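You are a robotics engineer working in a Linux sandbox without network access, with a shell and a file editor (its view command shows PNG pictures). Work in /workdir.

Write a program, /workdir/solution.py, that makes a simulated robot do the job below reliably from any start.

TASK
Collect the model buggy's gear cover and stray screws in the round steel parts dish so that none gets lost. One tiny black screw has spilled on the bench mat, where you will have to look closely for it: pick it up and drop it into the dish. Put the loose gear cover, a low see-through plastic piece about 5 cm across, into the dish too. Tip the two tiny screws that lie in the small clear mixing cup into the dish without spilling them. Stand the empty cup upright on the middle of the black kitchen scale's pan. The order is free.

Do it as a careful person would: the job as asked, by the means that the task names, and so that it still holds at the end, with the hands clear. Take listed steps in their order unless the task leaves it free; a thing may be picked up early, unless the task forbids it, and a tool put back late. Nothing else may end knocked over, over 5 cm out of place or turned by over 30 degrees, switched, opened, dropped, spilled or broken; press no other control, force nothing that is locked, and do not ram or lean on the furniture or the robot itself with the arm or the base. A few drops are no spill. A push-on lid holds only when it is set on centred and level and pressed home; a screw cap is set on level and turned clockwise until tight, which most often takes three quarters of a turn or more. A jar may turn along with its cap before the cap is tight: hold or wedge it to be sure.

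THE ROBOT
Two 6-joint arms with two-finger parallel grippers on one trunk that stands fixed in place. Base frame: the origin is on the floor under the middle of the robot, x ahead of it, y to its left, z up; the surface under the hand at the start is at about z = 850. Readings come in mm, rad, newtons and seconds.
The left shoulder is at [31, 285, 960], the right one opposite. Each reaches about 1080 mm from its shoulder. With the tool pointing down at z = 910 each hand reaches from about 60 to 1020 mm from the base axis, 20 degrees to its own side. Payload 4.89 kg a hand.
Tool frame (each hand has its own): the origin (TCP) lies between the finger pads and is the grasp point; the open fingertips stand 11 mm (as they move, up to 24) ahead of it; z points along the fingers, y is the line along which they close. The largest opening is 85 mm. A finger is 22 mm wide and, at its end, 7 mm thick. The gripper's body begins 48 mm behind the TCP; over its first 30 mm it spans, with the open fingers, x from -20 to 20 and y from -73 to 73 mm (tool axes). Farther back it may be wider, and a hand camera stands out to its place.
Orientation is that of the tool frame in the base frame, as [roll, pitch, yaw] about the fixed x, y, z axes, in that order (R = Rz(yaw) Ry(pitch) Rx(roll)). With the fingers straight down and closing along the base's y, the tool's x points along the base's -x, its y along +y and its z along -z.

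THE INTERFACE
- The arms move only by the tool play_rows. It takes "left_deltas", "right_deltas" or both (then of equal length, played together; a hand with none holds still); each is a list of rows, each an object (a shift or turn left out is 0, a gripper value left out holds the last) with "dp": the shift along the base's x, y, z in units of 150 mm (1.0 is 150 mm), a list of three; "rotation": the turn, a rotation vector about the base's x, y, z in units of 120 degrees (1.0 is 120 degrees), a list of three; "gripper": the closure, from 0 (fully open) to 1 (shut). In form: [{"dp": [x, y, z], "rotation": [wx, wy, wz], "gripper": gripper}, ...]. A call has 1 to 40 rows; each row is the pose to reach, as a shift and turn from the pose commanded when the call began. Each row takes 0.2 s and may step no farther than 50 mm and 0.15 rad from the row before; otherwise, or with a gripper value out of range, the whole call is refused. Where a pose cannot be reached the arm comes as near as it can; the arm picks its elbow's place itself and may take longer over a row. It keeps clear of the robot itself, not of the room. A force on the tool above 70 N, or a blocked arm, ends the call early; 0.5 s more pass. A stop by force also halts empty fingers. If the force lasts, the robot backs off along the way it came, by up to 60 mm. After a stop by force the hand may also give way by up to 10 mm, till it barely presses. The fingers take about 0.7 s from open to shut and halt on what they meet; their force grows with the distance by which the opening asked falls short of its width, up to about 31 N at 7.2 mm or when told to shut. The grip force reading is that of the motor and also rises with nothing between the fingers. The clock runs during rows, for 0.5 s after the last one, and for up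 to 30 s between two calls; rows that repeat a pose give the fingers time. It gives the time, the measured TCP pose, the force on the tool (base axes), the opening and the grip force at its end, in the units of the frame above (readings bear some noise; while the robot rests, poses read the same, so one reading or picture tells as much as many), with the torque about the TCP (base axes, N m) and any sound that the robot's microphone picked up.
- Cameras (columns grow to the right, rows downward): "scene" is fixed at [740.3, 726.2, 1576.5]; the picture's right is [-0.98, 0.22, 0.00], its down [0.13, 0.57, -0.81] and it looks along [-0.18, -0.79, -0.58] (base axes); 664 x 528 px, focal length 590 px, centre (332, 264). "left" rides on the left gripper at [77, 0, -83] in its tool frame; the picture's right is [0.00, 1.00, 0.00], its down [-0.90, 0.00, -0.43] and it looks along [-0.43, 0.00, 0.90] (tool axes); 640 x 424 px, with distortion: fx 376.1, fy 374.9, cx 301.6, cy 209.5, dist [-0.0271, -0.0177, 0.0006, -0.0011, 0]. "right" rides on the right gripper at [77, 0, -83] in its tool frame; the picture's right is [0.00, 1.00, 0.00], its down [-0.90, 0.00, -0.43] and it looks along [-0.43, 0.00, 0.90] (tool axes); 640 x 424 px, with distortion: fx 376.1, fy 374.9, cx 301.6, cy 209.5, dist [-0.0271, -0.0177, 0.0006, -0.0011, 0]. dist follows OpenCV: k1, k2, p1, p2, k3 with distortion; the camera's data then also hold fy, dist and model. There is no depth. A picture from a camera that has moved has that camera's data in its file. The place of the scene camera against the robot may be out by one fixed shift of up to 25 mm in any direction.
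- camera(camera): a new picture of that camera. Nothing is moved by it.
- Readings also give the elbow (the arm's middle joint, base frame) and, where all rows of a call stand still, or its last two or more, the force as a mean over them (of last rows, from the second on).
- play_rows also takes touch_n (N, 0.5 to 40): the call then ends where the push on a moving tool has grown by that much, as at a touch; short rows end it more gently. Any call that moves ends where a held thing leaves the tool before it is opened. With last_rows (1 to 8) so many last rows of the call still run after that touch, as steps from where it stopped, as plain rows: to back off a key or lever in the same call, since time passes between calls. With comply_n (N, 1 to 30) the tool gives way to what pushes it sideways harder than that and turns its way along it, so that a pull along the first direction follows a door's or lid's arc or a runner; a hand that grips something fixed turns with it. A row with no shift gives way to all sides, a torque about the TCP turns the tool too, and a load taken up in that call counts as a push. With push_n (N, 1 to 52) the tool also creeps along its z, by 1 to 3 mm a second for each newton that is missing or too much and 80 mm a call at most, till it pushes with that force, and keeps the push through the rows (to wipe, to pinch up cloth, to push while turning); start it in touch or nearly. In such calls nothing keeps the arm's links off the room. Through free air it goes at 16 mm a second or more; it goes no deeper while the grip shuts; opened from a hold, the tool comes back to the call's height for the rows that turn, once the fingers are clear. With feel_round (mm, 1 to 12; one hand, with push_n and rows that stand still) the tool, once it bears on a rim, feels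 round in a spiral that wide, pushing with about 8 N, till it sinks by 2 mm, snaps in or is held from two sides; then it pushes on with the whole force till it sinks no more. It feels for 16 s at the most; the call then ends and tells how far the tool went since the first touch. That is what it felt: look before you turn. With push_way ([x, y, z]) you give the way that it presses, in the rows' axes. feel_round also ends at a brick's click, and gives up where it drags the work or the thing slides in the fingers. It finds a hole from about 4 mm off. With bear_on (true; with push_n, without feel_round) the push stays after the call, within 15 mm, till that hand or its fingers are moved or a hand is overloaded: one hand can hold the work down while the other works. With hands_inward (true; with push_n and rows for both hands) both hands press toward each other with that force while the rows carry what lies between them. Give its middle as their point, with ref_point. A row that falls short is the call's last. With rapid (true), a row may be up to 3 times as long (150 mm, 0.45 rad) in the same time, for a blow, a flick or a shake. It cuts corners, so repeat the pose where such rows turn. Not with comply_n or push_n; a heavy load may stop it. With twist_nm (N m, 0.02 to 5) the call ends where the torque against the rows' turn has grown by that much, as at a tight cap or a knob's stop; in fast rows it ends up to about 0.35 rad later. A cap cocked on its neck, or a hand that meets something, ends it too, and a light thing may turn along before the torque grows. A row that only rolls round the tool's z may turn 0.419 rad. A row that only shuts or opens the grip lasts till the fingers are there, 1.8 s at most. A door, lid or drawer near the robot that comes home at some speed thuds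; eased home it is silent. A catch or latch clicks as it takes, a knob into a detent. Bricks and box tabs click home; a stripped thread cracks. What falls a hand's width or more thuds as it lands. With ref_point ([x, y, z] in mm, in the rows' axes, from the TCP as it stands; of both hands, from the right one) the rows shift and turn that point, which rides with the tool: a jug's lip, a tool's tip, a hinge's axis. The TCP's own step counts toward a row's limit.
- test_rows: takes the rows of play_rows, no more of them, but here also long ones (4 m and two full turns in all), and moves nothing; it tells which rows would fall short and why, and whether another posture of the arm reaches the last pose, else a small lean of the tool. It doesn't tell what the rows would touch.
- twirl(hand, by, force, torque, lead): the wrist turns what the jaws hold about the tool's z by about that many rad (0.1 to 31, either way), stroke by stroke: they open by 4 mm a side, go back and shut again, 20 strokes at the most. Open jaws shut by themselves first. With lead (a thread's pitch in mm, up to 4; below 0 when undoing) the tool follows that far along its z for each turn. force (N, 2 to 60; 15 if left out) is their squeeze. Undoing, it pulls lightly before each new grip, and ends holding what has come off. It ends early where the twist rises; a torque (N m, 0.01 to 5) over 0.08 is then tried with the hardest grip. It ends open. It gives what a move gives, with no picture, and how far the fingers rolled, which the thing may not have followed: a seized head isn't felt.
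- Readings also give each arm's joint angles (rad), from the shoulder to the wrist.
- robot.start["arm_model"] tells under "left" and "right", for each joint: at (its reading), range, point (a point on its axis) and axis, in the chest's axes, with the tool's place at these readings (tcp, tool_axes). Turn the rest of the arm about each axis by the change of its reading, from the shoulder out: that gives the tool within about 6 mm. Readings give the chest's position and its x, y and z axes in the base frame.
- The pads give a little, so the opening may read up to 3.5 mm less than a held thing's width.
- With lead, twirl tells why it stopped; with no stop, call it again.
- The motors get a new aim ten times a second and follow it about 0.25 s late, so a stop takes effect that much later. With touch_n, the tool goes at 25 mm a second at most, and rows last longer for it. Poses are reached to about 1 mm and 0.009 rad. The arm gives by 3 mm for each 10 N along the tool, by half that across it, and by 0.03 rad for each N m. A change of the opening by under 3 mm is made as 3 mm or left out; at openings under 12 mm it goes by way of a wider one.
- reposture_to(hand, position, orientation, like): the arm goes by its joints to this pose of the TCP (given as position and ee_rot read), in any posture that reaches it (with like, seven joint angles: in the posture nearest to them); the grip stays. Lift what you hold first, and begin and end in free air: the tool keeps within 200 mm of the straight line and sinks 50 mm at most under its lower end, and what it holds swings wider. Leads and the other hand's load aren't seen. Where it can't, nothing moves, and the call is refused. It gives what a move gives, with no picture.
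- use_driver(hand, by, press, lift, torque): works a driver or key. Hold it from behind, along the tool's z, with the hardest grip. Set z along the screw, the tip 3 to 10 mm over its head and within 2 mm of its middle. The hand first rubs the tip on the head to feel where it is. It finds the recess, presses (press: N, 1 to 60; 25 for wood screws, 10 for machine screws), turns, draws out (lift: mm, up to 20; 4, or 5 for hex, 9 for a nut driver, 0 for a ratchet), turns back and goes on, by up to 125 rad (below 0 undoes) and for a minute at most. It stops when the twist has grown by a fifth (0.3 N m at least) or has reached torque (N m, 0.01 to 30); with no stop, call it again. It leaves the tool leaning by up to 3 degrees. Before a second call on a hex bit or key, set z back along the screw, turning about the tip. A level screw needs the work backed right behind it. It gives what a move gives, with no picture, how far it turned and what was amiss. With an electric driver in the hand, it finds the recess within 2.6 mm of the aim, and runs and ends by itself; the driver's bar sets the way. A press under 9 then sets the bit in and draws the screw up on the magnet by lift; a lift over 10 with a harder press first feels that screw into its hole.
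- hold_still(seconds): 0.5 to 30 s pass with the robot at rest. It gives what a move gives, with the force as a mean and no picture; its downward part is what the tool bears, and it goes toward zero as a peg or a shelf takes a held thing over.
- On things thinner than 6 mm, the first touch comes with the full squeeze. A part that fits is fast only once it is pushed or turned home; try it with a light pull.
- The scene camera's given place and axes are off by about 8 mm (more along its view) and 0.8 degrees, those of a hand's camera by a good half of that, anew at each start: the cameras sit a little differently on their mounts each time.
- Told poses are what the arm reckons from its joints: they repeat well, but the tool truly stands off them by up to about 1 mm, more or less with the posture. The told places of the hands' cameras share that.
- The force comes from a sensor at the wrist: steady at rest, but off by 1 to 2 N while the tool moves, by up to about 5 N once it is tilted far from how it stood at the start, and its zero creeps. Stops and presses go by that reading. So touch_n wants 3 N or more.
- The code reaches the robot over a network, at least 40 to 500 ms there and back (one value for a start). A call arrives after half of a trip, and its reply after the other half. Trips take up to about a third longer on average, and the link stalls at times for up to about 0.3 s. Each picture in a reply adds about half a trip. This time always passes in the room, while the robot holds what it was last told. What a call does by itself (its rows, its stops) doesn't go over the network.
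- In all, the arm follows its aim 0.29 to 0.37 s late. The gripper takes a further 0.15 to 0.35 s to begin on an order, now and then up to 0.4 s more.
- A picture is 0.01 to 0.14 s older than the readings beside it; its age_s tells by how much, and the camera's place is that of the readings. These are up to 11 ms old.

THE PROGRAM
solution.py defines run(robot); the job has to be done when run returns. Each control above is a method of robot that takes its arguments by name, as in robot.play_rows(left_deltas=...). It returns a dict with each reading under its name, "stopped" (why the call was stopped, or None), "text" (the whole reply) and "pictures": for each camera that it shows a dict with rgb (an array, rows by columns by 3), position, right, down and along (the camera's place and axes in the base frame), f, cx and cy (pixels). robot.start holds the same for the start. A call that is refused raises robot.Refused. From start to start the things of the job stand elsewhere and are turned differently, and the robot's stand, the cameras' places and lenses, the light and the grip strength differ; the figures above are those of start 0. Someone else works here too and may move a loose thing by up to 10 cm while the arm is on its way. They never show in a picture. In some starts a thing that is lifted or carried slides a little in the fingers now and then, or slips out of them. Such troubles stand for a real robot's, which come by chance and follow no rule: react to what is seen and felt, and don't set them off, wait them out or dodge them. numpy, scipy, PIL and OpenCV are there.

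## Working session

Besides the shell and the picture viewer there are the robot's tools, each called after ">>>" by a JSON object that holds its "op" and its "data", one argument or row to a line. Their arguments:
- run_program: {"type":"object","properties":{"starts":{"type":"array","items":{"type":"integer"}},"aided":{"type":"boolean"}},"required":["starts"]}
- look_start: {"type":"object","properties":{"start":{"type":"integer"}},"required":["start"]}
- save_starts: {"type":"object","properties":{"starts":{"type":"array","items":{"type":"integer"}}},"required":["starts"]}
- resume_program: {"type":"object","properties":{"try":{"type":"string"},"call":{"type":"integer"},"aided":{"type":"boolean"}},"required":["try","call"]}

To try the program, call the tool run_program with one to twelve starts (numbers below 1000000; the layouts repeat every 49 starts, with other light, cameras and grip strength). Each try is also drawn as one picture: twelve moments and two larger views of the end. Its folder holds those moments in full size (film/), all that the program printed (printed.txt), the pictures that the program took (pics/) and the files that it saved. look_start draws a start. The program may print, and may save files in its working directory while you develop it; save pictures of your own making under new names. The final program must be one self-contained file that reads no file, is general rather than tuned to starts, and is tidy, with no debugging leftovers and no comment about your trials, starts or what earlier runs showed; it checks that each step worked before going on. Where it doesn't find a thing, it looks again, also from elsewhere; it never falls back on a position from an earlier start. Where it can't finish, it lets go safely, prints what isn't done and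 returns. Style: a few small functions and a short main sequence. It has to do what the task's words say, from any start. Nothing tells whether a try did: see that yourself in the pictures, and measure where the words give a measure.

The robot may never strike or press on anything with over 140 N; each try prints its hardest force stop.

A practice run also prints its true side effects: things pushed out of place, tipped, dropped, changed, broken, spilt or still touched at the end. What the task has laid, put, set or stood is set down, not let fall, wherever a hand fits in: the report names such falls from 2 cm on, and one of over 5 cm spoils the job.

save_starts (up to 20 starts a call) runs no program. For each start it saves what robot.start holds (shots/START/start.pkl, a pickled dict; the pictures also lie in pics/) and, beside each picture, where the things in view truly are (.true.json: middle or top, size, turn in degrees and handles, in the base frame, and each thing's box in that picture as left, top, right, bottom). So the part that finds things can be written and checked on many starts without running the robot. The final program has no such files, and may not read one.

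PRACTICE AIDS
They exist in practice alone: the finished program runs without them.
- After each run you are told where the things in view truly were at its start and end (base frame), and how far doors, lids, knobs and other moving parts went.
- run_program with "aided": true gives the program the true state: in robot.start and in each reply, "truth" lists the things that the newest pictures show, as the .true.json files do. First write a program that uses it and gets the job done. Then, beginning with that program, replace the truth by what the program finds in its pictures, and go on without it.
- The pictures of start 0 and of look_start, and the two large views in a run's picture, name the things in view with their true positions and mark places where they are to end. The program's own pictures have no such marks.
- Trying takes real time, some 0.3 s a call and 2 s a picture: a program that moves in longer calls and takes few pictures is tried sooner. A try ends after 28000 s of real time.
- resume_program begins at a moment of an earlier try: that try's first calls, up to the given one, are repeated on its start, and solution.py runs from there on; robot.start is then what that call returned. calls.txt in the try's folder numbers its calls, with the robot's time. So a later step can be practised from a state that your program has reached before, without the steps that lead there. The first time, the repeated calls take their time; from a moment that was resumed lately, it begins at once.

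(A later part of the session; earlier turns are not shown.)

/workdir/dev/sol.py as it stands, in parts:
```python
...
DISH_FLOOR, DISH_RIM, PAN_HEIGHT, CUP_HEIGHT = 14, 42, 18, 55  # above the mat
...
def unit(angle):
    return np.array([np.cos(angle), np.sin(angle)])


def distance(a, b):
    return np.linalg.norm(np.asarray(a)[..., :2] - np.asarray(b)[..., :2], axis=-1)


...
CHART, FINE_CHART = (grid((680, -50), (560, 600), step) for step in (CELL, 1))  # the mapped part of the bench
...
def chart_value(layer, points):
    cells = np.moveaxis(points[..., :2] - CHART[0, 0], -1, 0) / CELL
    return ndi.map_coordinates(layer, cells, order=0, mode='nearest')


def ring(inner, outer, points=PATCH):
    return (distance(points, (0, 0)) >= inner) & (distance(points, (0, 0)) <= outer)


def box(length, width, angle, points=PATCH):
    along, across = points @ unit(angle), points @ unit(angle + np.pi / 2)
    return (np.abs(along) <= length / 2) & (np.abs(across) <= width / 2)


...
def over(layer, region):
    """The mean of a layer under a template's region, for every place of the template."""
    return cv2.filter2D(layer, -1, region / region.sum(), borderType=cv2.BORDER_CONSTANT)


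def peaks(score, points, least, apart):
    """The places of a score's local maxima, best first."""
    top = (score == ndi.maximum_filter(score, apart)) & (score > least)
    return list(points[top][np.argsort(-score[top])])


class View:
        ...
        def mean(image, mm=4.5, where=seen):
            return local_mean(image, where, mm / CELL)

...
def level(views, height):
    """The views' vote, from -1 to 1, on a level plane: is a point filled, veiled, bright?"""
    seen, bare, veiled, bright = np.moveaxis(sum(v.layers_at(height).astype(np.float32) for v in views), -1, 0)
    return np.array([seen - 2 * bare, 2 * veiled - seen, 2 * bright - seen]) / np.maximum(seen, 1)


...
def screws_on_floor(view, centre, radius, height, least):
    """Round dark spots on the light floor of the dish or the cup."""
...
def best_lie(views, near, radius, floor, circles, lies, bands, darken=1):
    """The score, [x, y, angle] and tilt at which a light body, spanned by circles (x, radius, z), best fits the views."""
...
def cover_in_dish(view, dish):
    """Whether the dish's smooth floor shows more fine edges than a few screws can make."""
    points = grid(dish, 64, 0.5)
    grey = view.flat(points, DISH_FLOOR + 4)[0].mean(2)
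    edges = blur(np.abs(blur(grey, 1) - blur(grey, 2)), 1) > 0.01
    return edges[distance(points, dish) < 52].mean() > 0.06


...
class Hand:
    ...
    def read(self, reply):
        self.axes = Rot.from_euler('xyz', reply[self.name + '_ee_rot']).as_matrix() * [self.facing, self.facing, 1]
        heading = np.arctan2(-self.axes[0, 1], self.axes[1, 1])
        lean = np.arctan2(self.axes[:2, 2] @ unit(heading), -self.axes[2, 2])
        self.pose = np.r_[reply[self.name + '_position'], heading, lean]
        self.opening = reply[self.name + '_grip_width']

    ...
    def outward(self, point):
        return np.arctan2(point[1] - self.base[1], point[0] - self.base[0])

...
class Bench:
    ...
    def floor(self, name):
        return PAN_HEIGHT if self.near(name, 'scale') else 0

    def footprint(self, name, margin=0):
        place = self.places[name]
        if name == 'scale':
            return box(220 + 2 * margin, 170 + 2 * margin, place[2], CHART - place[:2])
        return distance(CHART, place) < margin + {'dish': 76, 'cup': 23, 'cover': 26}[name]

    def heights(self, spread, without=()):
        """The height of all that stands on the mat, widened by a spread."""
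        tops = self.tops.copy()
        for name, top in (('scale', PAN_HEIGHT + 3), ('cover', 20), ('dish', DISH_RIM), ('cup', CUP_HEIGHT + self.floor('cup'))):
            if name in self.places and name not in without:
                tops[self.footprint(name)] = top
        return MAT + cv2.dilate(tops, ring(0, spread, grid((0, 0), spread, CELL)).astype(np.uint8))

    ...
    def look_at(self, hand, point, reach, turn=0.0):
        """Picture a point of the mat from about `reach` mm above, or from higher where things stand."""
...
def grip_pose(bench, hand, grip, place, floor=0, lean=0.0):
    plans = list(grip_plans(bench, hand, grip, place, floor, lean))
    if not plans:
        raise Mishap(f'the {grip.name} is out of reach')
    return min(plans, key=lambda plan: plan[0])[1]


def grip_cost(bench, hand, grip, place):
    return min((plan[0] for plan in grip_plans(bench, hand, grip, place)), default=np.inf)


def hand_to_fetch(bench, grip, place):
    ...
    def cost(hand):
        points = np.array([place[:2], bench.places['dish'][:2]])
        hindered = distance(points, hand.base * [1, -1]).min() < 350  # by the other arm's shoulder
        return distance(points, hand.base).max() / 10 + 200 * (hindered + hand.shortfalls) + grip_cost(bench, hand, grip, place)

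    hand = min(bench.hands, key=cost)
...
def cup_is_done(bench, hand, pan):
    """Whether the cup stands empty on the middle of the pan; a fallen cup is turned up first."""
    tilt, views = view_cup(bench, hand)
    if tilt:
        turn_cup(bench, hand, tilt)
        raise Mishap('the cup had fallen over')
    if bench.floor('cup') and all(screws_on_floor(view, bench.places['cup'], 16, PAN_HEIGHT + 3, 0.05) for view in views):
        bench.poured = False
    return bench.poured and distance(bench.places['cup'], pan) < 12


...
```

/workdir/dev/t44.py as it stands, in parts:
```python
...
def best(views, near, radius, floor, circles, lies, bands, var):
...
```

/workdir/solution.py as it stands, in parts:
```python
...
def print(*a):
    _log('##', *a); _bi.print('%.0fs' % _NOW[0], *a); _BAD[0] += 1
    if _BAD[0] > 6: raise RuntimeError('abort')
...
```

>>> {"op": "run_program", "data": {
  "starts": [89,241,290,93],
  "aided": true
}}

```text
start 89: the program ran to its end; ended at 362 s after 169 calls; force stops 0; side effects: none; picture: runs/052_start89/film.png
truly, at the start (base frame, mm): steel parts dish middle [290.0, -297.0, 871.0], turned -121.0 degrees; clear gear cover middle [878.0, -56.0, 858.0], turned 44.0 degrees; mixing cup middle [382.0, 125.0, 878.0], turned -63.0 degrees; kitchen scale pan top [358.0, 290.0, 868.0], turned -90.0 degrees; charger mode dial middle [620.0, -420.0, 894.0], turned to 0.0 degrees (shut 0.0, open 90.0); battery pack middle [580.0, -250.0, 858.0], turned -82.0 degrees; battery pack middle [515.0, -280.0, 858.0], turned -10.0 degrees; run-in voltage dial middle [694.0, -199.0, 884.0], turned to 0.0 degrees (shut 0.0, open 90.0); pack charger middle [640.0, -410.0, 873.0], turned -90.0 degrees;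 charger start key middle [622.0, -458.0, 888.0], slid to -0.0 (shut 0.0, open 2.0); brushed motor middle [605.0, -175.0, 866.0], turned -90.0 degrees; battery pack middle [510.0, -210.0, 858.0], turned -102.0 degrees; steering knuckle middle [540.0, 209.0, 877.0], turned to -0.0 degrees (shut -25.0, open 25.0); ribbed front wheel middle [540.0, 200.0, 877.0], turned 0.0 degrees; front suspension arm middle [538.0, 237.0, 875.0], turned to -0.1 degrees (shut -2.0, open 11.0); tie rod middle [555.0, 232.0, 877.0], slid to -0.0 (shut -7.0, open 7.0)
truly, at the end (base frame, mm): steel parts dish middle [290.0, -297.0, 871.0], turned -121.0 degrees; clear gear cover middle [273.0, -288.0, 873.0], turned 1.0 degrees; mixing cup middle [364.0, 301.0, 896.0], turned -60.0 degrees; kitchen scale pan top [358.0, 290.0, 868.0], turned -90.0 degrees; kitchen scale middle [340.0, 290.0, 859.0], turned -90.0 degrees; battery pack middle [520.0, -550.0, 858.0], turned -20.0 degrees; pliers middle [488.0, 708.0, 858.0], turned -84.0 degrees
truly, parts that move: charger mode dial turns from 0 (shut) to 90 (open) degrees: 0 at the start, 0 to 0 on the way, 0 at the end; run-in voltage dial turns from 0 (shut) to 90 (open) degrees: 0 at the start, 0 to 0 on the way, 0 at the end; charger start key slides from 0 (shut) to 2 (open) mm: -0 at the start, -0 to -0 on the way, -0 at the end; steering knuckle turns from -25 (shut) to 25 (open) degrees: -0 at the start, -0 to -0 on the way, -0 at the end; front suspension arm turns from -2 (shut) to 11 (open) degrees: -0.1 at the start, -0.1 to -0.1 on the way, -0.1 at the end; tie rod slides from -7 (shut) to 7 (open) mm: -0 at the start, -0 to -0 on the way, -0 at the end; run-in stand switch slides from 0 (shut) to 8 (open) mm: 0 at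 the start, 0 to 0 on the way, 0 at the end; kitchen scale tare button slides from 0 (shut) to 2 (open) mm: -0 at the start, -0 to -0 on the way, -0 at the end
end 362s 50 pics

start 241: the program ran to its end; ended at 564 s after 244 calls; force stops 0; side effects: none; picture: runs/052_start241/film.png
truly, at the start (base frame, mm): steel parts dish middle [532.0, -238.0, 871.0], turned 40.0 degrees; clear gear cover middle [1078.0, 211.0, 858.0], turned -25.0 degrees; mixing cup middle [501.0, -9.0, 878.0], turned -161.0 degrees; kitchen scale pan top [608.0, 190.0, 868.0], turned -90.0 degrees; kitchen scale tare button middle [504.0, 135.0, 869.0], slid to -0.0 (shut 0.0, open 2.0); kitchen scale middle [590.0, 190.0, 859.0], turned -90.0 degrees; front suspension arm middle [788.0, 137.0, 875.0], turned to -0.1 degrees (shut -2.0, open 11.0); steering knuckle middle [790.0, 109.0, 877.0], turned to -0.0 degrees (shut -25.0, open 25.0); ribbed front wheel middle [790.0, 100.0, 877.0], turned 0.0 degrees; front suspension arm middle [786.0, 214.0, 875.0], turned to -0.1 degrees (shut -2.0, open 11.0); steering knuckle middle [788.0, 241.0, 877.0], turned to -0.0 degrees (shut -25.0, open 25.0); ribbed front wheel middle [788.0, 248.0, 877.0], turned -3.0 degrees; tie rod middle [802.0, 218.0, 877.0], slid to -0.0 (shut -7.0, open 7.0); steering bellcrank middle [815.0, 166.0, 872.0], turned to -0.0 degrees (shut -25.0, open 25.0); steering bellcrank middle [814.0, 186.0, 872.0], turned to -0.0 degrees (shut -25.0, open 25.0); drag link middle [829.0, 157.0, 879.0], slid to -0.0 (shut -6.0, open 6.0)
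truly, at the end (base frame, mm): motor screw middle [549.0, -227.0, 867.0], turned 52.0 degrees; steel parts dish middle [532.0, -238.0, 871.0], turned 40.0 degrees; clear gear cover middle [535.0, -225.0, 875.0], turned -82.0 degrees; mixing cup middle [609.0, 191.0, 896.0], turned -157.0 degrees; cover screw middle [525.0, -240.0, 866.0], turned -35.0 degrees; cover screw middle [543.0, -256.0, 866.0], turned 31.0 degrees; kitchen scale pan top [608.0, 190.0, 868.0], turned -90.0 degrees
truly, parts that move: kitchen scale tare button slides from 0 (shut) to 2 (open) mm: -0 at the start, -0 to -0 on the way, -0 at the end; front suspension arm turns from -2 (shut) to 11 (open) degrees: -0.1 at the start, -0.1 to -0.1 on the way, -0.1 at the end; steering knuckle turns from -25 (shut) to 25 (open) degrees: -0 at the start, -0 to -0 on the way, -0 at the end; front suspension arm turns from -2 (shut) to 11 (open) degrees: -0.1 at the start, -0.1 to -0.1 on the way, -0.1 at the end; steering knuckle turns from -25 (shut) to 25 (open) degrees: -0 at the start, -0 to -0 on the way, -0 at the end; tie rod slides from -7 (shut) to 7 (open) mm: -0 at the start, -0 to -0 on the way, -0 at the end; steering bellcrank turns from -25 (shut) to 25 (open) degrees: -0 at the start, -0 to -0 on the way, -0 at the end; steering bellcrank turns from -25 (shut) to 25 (open) degrees: -0 at the start, -0 to -0 on the way, -0 at the end
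141s collect_screw: stopped in row 3 (right hand): the held thing left the tool; the commanded pose is now the measured one
198s collect_screw: the fingers have no sound hold of the screw
270s collect_screw: the fingers have no sound hold of the screw
end 564s 62 pics

start 290: the program ran to its end; ended at 387 s after 171 calls; force stops 0; side effects: none; picture: runs/052_start290/film.png
truly, at the start (base frame, mm): steel parts dish middle [532.0, -238.0, 871.0], turned 40.0 degrees; clear gear cover middle [1078.0, 211.0, 858.0], turned -25.0 degrees; mixing cup middle [501.0, -9.0, 878.0], turned -161.0 degrees; kitchen scale pan top [608.0, 190.0, 868.0], turned -90.0 degrees; kitchen scale tare button middle [504.0, 135.0, 869.0], slid to -0.0 (shut 0.0, open 2.0)
truly, at the end (base frame, mm): motor screw middle [550.0, -232.0, 867.0], turned -153.0 degrees; steel parts dish middle [532.0, -238.0, 871.0], turned 40.0 degrees; clear gear cover middle [516.0, -238.0, 873.0], turned -82.0 degrees; mixing cup middle [608.0, 189.0, 896.0], turned -157.0 degrees; cover screw middle [545.0, -256.0, 865.0], turned 33.0 degrees; cover screw middle [519.0, -286.0, 865.0], turned 45.0 degrees; kitchen scale pan top [608.0, 190.0, 868.0], turned -90.0 degrees
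truly, parts that move: kitchen scale tare button slides from 0 (shut) to 2 (open) mm: -0 at the start, -0 to -0 on the way, -0 at the end; servo tester switch slides from 0 (shut) to 8 (open) mm: 0 at the start, 0 to 0 on the way, 0 at the end; servo tester knob turns from -70 (shut) to 70 (open) degrees: -0 at the start, -0 to -0 on the way, -0 at the end; front suspension arm turns from -2 (shut) to 11 (open) degrees: -0.1 at the start, -0.1 to -0.1 on the way, -0.1 at the end; tie rod slides from -7 (shut) to 7 (open) mm: -0 at the start, -0 to -0 on the way, -0 at the end; steering bellcrank turns from -25 (shut) to 25 (open) degrees: -0 at the start, -0 to -0 on the way, -0 at the end; steering rack slides from -7 (shut) to 7 (open) mm: -0 at the start, -0 to -0 on the way, -0 at the end; steering bellcrank turns from -25 (shut) to 25 (open) degrees: -0 at the start, -0 to -0 on the way, -0 at the end
end 387s 50 pics

start 93: the program ran to its end; ended at 355 s after 168 calls; force stops 0; side effects: none; picture: runs/052_start93/film.png
truly, at the start (base frame, mm): steel parts dish middle [480.0, -495.0, 871.0], turned -77.0 degrees; clear gear cover middle [938.0, -194.0, 858.0], turned -87.0 degrees; mixing cup middle [561.0, -139.0, 878.0], turned -98.0 degrees; kitchen scale pan top [558.0, 140.0, 868.0], turned -90.0 degrees; kitchen scale tare button middle [454.0, 85.0, 869.0], slid to -0.0 (shut 0.0, open 2.0); kitchen scale middle [540.0, 140.0, 859.0], turned -90.0 degrees
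truly, at the end (base frame, mm): steel parts dish middle [480.0, -495.0, 871.0], turned -77.0 degrees; clear gear cover middle [481.0, -480.0, 873.0], turned -59.0 degrees; mixing cup middle [558.0, 140.0, 896.0], turned -80.0 degrees; kitchen scale pan top [558.0, 140.0, 868.0], turned -90.0 degrees
truly, parts that move: kitchen scale tare button slides from 0 (shut) to 2 (open) mm: -0 at the start, -0 to -0 on the way, -0 at the end; servo tester switch slides from 0 (shut) to 8 (open) mm: 0 at the start, 0 to 0 on the way, 0 at the end; servo tester knob turns from -70 (shut) to 70 (open) degrees: -0 at the start, -0 to -0 on the way, -0 at the end; front suspension arm turns from -2 (shut) to 11 (open) degrees: -0.1 at the start, -0.1 to -0.1 on the way, -0.1 at the end; tie rod slides from -7 (shut) to 7 (open) mm: -0 at the start, -0 to -0 on the way, -0 at the end; steering bellcrank turns from -25 (shut) to 25 (open) degrees: -0 at the start, -0 to -0 on the way, -0 at the end; steering bellcrank turns from -25 (shut) to 25 (open) degrees: -0 at the start, -0 to -0 on the way, -0 at the end; steering bellcrank turns from -25 (shut) to 25 (open) degrees: -0 at the start, -0 to -0 on the way, -0 at the end
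end 355s 50 pics
```

```bash
cd /workdir; grep -E "scale|cup|touch" runs/052_start89/log.txt | cut -c1-170; echo; grep -vE "hover|detour" runs/052_start241/log.txt | cut -c1-170 | head -70
```

```text
  72.3 p28 find scale 26 [338. 288.   0.] score 0.91 err [-2. -2.]
  72.3 p28 find cup 26 [382. 124.   0.] score 0.73 err [ 0. -1.]
 134.1 p32 touch [672.  55. 869.  38.   0.] [672.  55. 874.  38.  -0.]
 173.4 p36 find scale 2 [342. 290.   0.] score 0.86 err [2. 0.]
 181.5 p37 find cup 1 [382. 126.   0.] score 0.92 err [0. 1.]
 181.5 p37 grip pose cup right [381. 124. 889.  59.  50.] turn 0 [20, 20, 20, 20]
 220.2 p38 grip pose cup right [359. 288. 907.  67.  50.] turn 0 [17, 17, 17, 17]
 232.5 p38 touch [359. 288. 891.  67.  50.] [359. 288. 901.  67.  50.]
 246.1 p40 find scale 2 [342. 290.   0.] score 0.86 err [2. 0.]
 258.1 p42 cup lie floor 18 0.69 [362.8 301.2   0. ] 0 err [-1.2  0.2] true {'tilt': 0, 'yaw': -60.0}
 319.9 p45 touch [ 269. -292.  872.   32.   -0.] [ 269. -292.  894.   32.   -0.]
 340.0 p48 find scale 2 [342. 290.   0.] score 0.86 err [2. 0.]
 352.1 p50 cup lie floor 18 0.76 [362.8 301.2   0. ] 0 err [-1.2  0.2] true {'tilt': 0, 'yaw': -60.0}

   8.1 p2 edge 456.0
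  37.6 p15 mount [ 0.8 -0.6 -6.2  1.2  1.4  2.7]
  75.2 p28 mount [ 2.9 -3.9 -8.7 -1.3  0.7 -3.7]
  75.2 p28 find dish 26 [ 530. -236.    0.] score 0.83 err [-2.  2.]
  75.2 p28 find scale 26 [586. 190.   0.] score 0.89 err [-4.  0.]
  75.2 p28 find cup 26 [500. -10.   0.] score 0.79 err [-1. -1.]
  75.2 p28 find cover 26 [1078.   214.     0.3] score 0.75 err [0. 3.]
  75.2 p28 specks 26 0.7 [922. -45.] [891.  -5.] [ 773. -153.] [2.5 2.4 2. ] err None
 111.6 p29 specks 1 2.9 [921. -45.] [5.2 1.8 1.5] err [-2.  0.]
 115.6 p30 specks 1 2.9 [921. -45.] [4.8 1.5 1.5] err [-2.  0.]
 126.2 p32 grip pose screw right [926. -41. 877.  44.  10.] turn 20 [1, 1, 1, -9]
 134.1 p32 grip 18 17.5
 138.0 p32 touch [926. -41. 871.  44.  10.] [925. -41. 876.  44.  10.]
 141.3 p32 STOP stopped in row 3 (right hand): the held thing left the tool; the commanded pose is now the measured one [260.1, 540.0, 1200.3] [924.9, -41.1, 878.2]
 141.3 p32 ## collect_screw: stopped in row 3 (right hand): the held thing left the tool; the commanded pose is now the measured one
 143.4 p32 grip 16.0 16.0
 151.7 p33 specks 1 1.25 [926.3 -36.1] [4.3 1.4 1.4] err [-0.7  1.9]
 155.7 p34 specks 1 1.25 [927.3 -37.6] [4.7 1.5 1.4] err [0.3 0.4]
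 181.1 p36 grip pose screw left [925. -38. 877.  12.  23.] turn 40 [1, 1, -3, -7]
 189.7 p36 grip 18 18.2
 194.0 p36 touch [925. -38. 871.  12.  23.] [925. -38. 877.  12.  23.]
 197.7 p36 grip 0 0.0
 197.7 p36 ## collect_screw: the fingers have no sound hold of the screw
 200.1 p36 grip 16.0 16.0
 224.1 p37 specks 1 1.25 [927.5 -36.1] [3.4 1.5 1.5] err [-0.5  1.9]
 228.2 p38 specks 1 1.25 [928.5 -37.1] [4.6 1.5 1.4] err [0.5 0.9]
 253.8 p40 grip pose screw left [923. -39. 877.  22.  28.] turn 50 [0, 0, 0, -6]
 262.7 p40 grip 18 18.2
 267.0 p40 touch [923. -39. 871.  22.  28.] [924. -39. 877.  22.  28.]
 268.2 p40 short [924. -39. 875.  22.  28.] [924. -39. 877.  22.  28.]
 270.5 p40 grip 0 0.0
 270.5 p40 ## collect_screw: the fingers have no sound hold of the screw
 272.9 p40 grip 16.0 16.0
 296.5 p41 specks 1 1.25 [931.1 -35.8] [4.6 1.5 1.4] err [0.1 0.2]
 300.5 p42 specks 1 1.25 [930.6 -35.3] [4.  1.6 1.5] err [-0.4  0.7]
 311.1 p44 grip pose screw right [929. -34. 877. -36.  22.] turn -60 [1, 1, 1, -3]
 317.9 p44 grip 18 18.2
 322.3 p44 touch [929. -34. 871. -36.  22.] [929. -33. 876. -36.  22.]
 325.8 p44 grip 0 4.9
 327.8 p44 short [929. -33. 883. -34.  22.] [930. -34. 881. -34.  22.]
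 335.1 p45 find dish 1 [ 532. -236.    0.] score 0.65 err [0. 2.]
 343.0 p45 grip 20.9 20.9
 350.0 p46 find dish 1 [ 530. -238.    0.] score 0.80 err [-2.  0.]
 350.0 p46 floor 64 [18.5 12. ] ['0.25', '0.03', '0.02']
 359.6 p48 find scale 2 [590. 190.   0.] score 0.96 err [0. 0.]
 368.3 p49 find cup 1 [500.  -8.   0.] score 0.91 err [-1.  1.]
 368.3 p49 grip pose cup right [498. -10. 889.  43.  50.] turn 0 [20, 19, 19, 19]
 378.4 p49 grip 37 44.1
 390.4 p50 find dish 1 [ 528. -234.    0.] score 0.35 err [-4.  4.]
 406.7 p50 grip pose cup right [606. 188. 907.  48.  50.] turn 0 [17, 17, 17, 17]
 419.0 p50 touch [606. 188. 891.  48.  50.] [606. 188. 894.  48.  50.]
 432.4 p52 find scale 2 [588. 190.   0.] score 0.95 err [-2.  0.]
 444.0 p54 cup lie floor 18 0.56 [607.8 191.7   0. ] 0 err [-1.2  0.7] true {'tilt': 0, 'yaw': -157.0}
 444.0 p54 floor 16 ['0.00', '0.00', '0.00']
 451.6 p55 find dish 1 [ 530. -238.    0.] score 0.81 err [-2.  0.]
 451.6 p55 floor 64 [-5.5 -0.5] [ 12. -17.] [18.5 12. ] ['0.28', '0.23', '0.22']
 451.6 p55 cost left 1 243.7
 451.6 p55 cost right 1 inf
 466.2 p56 find cover 1 [1078.   212.     0.3] score 0.84 err [0. 1.]
 466.2 p56 cover lie [1070.   210.     0.3] err [-8. -1.] angle err -2
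 466.2 p56 grip pose cover left [1066.  209.  876.    8.   34.] turn 20 [-90, -104, -110, -110]
 466.2 p56 cost left -1 178.8
 466.2 p56 cost left 1 242.6
 475.3 p56 face -1 [1026.  225. 1001.  -11.   25.] [0.047, 1.178, 0.0, 0.253, 1.869, 1.506, 3.004]
 475.3 p56 grip pose cover left [ 530. -238.  888. -144.    0.] turn -90 [-20, -20, -20, -20]
 475.3 p56 grip pose cover left [1067.  211.  876.  -12.   31.] turn 0 [-27, -33, -51, -69]
 487.7 p56 grip 25 35.0
 499.8 p57 find dish 1 [ 528. -240.    0.] score 0.30 err [-4. -2.]
 499.8 p57 grip pose cover left [ 523. -215.  890.  -54.   31.] turn 0 [-21, -21, -21, -21]
 509.8 p57 touch [ 523. -215.  874.  -54.   31.] [ 523. -215.  893.  -54.   31.]
```

```bash
cd /workdir; sed -i "s/return bench.poured and distance(bench.places\['cup'\], pan) < 12/return bench.poured and distance(bench.places['cup'], pan) < 10/" dev/sol.py; awk 'length>120{print NR": "$0}' dev/sol.py; python3 -m pyflakes dev/sol.py 2>&1 | head
```

```text
31: SURVEY = [(-20, 390, 1130, 0), (140, 390, 1130, 0.3), (300, 390, 1130, 0), (430, 370, 1130, -0.3), (410, 400, 1130, -1.1),
275:         yield (over(filled, box(226, 176, angle)) - over(filled, box(256, 206, angle) & ~box(230, 180, angle))) / 2, angle
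342:     bare = np.all([chart_value(over(level(group, 0)[0], ring(10, 20)), points) < -0.3 for group in (views, earlier) if group], 0)
377:     """The score, [x, y, angle] and tilt at which a light body, spanned by circles (x, radius, z), best fits the views."""
405:     return best_lie([view], near, 21, 0, circles, [(angle, 0) for angle in np.radians(range(0, 360, 10))], (30, 12), 3)[1]
562:         allowed = self.possible[name] & (distance(CHART, near) < radius) & (CHART[..., 0] > self.edge + (6 if small else 36))
574:         return {name, other} <= self.places.keys() and chart_value(self.footprint(other, margin), self.places[name][None])[0]
588:         for name, top in (('scale', PAN_HEIGHT + 3), ('cover', 20), ('dish', DISH_RIM), ('cup', CUP_HEIGHT + self.floor('cup'))):
623:         cost = sum(distance(points, end) * (1 + 5 * chart_value(cluttered, end[:2] + parts * (points - end[:2])).mean(0))
646:                 views = [self.look_at(hand, thought[:2] + aim * unit(hand.outward(thought) + side), reach, side) for aim in aims]
710:         return distance(points, hand.base).max() / 10 + 200 * (hindered + hand.shortfalls) + grip_cost(bench, hand, grip, place)
721:     if grip_pose(bench, hand, grip, place)[4] > 0.25 and grip_cost(bench, rolled, grip, place) < grip_cost(bench, hand, grip, place) - 25:
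917:     if bench.floor('cup') and all(screws_on_floor(view, bench.places['cup'], 16, PAN_HEIGHT + 3, 0.05) for view in views):
950:     return cover_in_dish(view, dish) or any(cover_in_dish(bench.look_at(hand, dish, 200, turn), dish) for turn in (0.9, -0.9))
958:     return max((bench.places['dish'][:2] - 6 * along + 18 * unit(angle) for angle in np.radians(range(0, 360, 15))), key=room)
python3.13: No module named pyflakes
```

```bash
cd /workdir; python3 - <<'E'
s=open('dev/sol.py').read()
def rep(a,b):
    global s
    assert s.count(a)==1,(a,s.count(a)); s=s.replace(a,b)
rep('''SURVEY = [(-20, 390, 1130, 0), (140, 390, 1130, 0.3), (300, 390, 1130, 0), (430, 370, 1130, -0.3), (410, 400, 1130, -1.1),
          (420, 130, 1130, -0.5), (300, 130, 1130, -0.3), (180, 130, 1130, -0.25), (140, 130, 1130, -0.25),
          (140, 130, 1130, 0), (120, 90, 1070, 0), (100, 130, 1070, 0.3), (-20, 130, 1130, -0.3)]
''','''SURVEY = [(-20, 390, 1130, 0), (140, 390, 1130, 0.3), (300, 390, 1130, 0), (430, 370, 1130, -0.3),
          (410, 400, 1130, -1.1), (420, 130, 1130, -0.5), (300, 130, 1130, -0.3), (180, 130, 1130, -0.25),
          (140, 130, 1130, -0.25), (140, 130, 1130, 0), (120, 90, 1070, 0), (100, 130, 1070, 0.3),
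          (-20, 130, 1130, -0.3)]
''')
rep('''        yield (over(filled, box(226, 176, angle)) - over(filled, box(256, 206, angle) & ~box(230, 180, angle))) / 2, angle
''','''        inside, around = box(226, 176, angle), box(256, 206, angle) & ~box(230, 180, angle)
        yield (over(filled, inside) - over(filled, around)) / 2, angle
''')
rep('''    bare = np.all([chart_value(over(level(group, 0)[0], ring(10, 20)), points) < -0.3 for group in (views, earlier) if group], 0)
    return peaks(score * bare * enough, points, least, int(12 / step))
''','''    filled = np.max([over(level(group, 0)[0], ring(10, 20)) for group in (views, earlier) if group], 0)
    return peaks(score * enough * (chart_value(filled, points) < -0.3), points, least, int(12 / step))
''')
rep('''    """The score, [x, y, angle] and tilt at which a light body, spanned by circles (x, radius, z), best fits the views."""
''','''    """The score, [x, y, angle] and tilt at which a light body, spanned by circles (x, radius, z), fits best."""
''')
rep('''    return best_lie([view], near, 21, 0, circles, [(angle, 0) for angle in np.radians(range(0, 360, 10))], (30, 12), 3)[1]
''','''    lies = [(angle, 0) for angle in np.radians(range(0, 360, 10))]
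    return best_lie([view], near, 21, 0, circles, lies, (30, 12), 3)[1]
''')
rep('''        allowed = self.possible[name] & (distance(CHART, near) < radius) & (CHART[..., 0] > self.edge + (6 if small else 36))
''','''        on_bench = CHART[..., 0] > self.edge + (6 if small else 36)
        allowed = self.possible[name] & on_bench & (distance(CHART, near) < radius)
''')
rep('''        return {name, other} <= self.places.keys() and chart_value(self.footprint(other, margin), self.places[name][None])[0]
''','''        known = {name, other} <= self.places.keys()
        return known and chart_value(self.footprint(other, margin), self.places[name][None])[0]
''')
rep('''        tops = self.tops.copy()
        for name, top in (('scale', PAN_HEIGHT + 3), ('cover', 20), ('dish', DISH_RIM), ('cup', CUP_HEIGHT + self.floor('cup'))):
''','''        tops, cup_top = self.tops.copy(), CUP_HEIGHT + self.floor('cup')
        for name, top in (('scale', PAN_HEIGHT + 3), ('cover', 20), ('dish', DISH_RIM), ('cup', cup_top)):
''')
rep('''        cost = sum(distance(points, end) * (1 + 5 * chart_value(cluttered, end[:2] + parts * (points - end[:2])).mean(0))
                   for end in (start, goal))
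''','''        cost = sum(distance(points, end) * (1 + 5 * chart_value(cluttered, end + parts * (points - end)).mean(0))
                   for end in (start[:2], goal[:2]))
''')
rep('''                views = [self.look_at(hand, thought[:2] + aim * unit(hand.outward(thought) + side), reach, side) for aim in aims]
''','''                ahead = unit(hand.outward(thought) + side)
                views = [self.look_at(hand, thought[:2] + aim * ahead, reach, side) for aim in aims]
''')
rep('''        hindered = distance(points, hand.base * [1, -1]).min() < 350  # by the other arm's shoulder
        return distance(points, hand.base).max() / 10 + 200 * (hindered + hand.shortfalls) + grip_cost(bench, hand, grip, place)
''','''        by_other_shoulder = distance(points, hand.base * [1, -1]).min() < 350
        way = distance(points, hand.base).max() / 10 + 200 * (by_other_shoulder + hand.shortfalls)
        return way + grip_cost(bench, hand, grip, place)
''')
rep('''    if grip_pose(bench, hand, grip, place)[4] > 0.25 and grip_cost(bench, rolled, grip, place) < grip_cost(bench, hand, grip, place) - 25:
''','''    leaning = grip_pose(bench, hand, grip, place)[4] > 0.25
    if leaning and grip_cost(bench, rolled, grip, place) < grip_cost(bench, hand, grip, place) - 25:
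''')
rep('''    if bench.floor('cup') and all(screws_on_floor(view, bench.places['cup'], 16, PAN_HEIGHT + 3, 0.05) for view in views):
        bench.poured = False
    return bench.poured and distance(bench.places['cup'], pan) < 10
''','''    cup = bench.places['cup']
    if bench.floor('cup') and all(screws_on_floor(view, cup, 16, PAN_HEIGHT + 3, 0.05) for view in views):
        bench.poured = False
    return bench.poured and distance(cup, pan) < 10
''')
rep('''    return cover_in_dish(view, dish) or any(cover_in_dish(bench.look_at(hand, dish, 200, turn), dish) for turn in (0.9, -0.9))
''','''    side_views = (bench.look_at(hand, dish, 200, turn) for turn in (0.9, -0.9))
    return cover_in_dish(view, dish) or any(cover_in_dish(view, dish) for view in side_views)
''')
rep('''    return max((bench.places['dish'][:2] - 6 * along + 18 * unit(angle) for angle in np.radians(range(0, 360, 15))), key=room)
''','''    middle = bench.places['dish'][:2] - 6 * along
    return max((middle + 18 * unit(angle) for angle in np.radians(range(0, 360, 15))), key=room)
''')
open('dev/sol.py','w').write(s)
E
awk 'length>120{print NR": "$0}' dev/sol.py; cp dev/sol.py solution.py; python3 -c "import solution"; python3 -c "
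for n in [301,312,323,334,345,356,367,378,389,400,431,444]: print(n,n%49)"
```

```text
301 7
312 18
323 29
334 40
345 2
356 13
367 24
378 35
389 46
400 8
431 39
444 3
```

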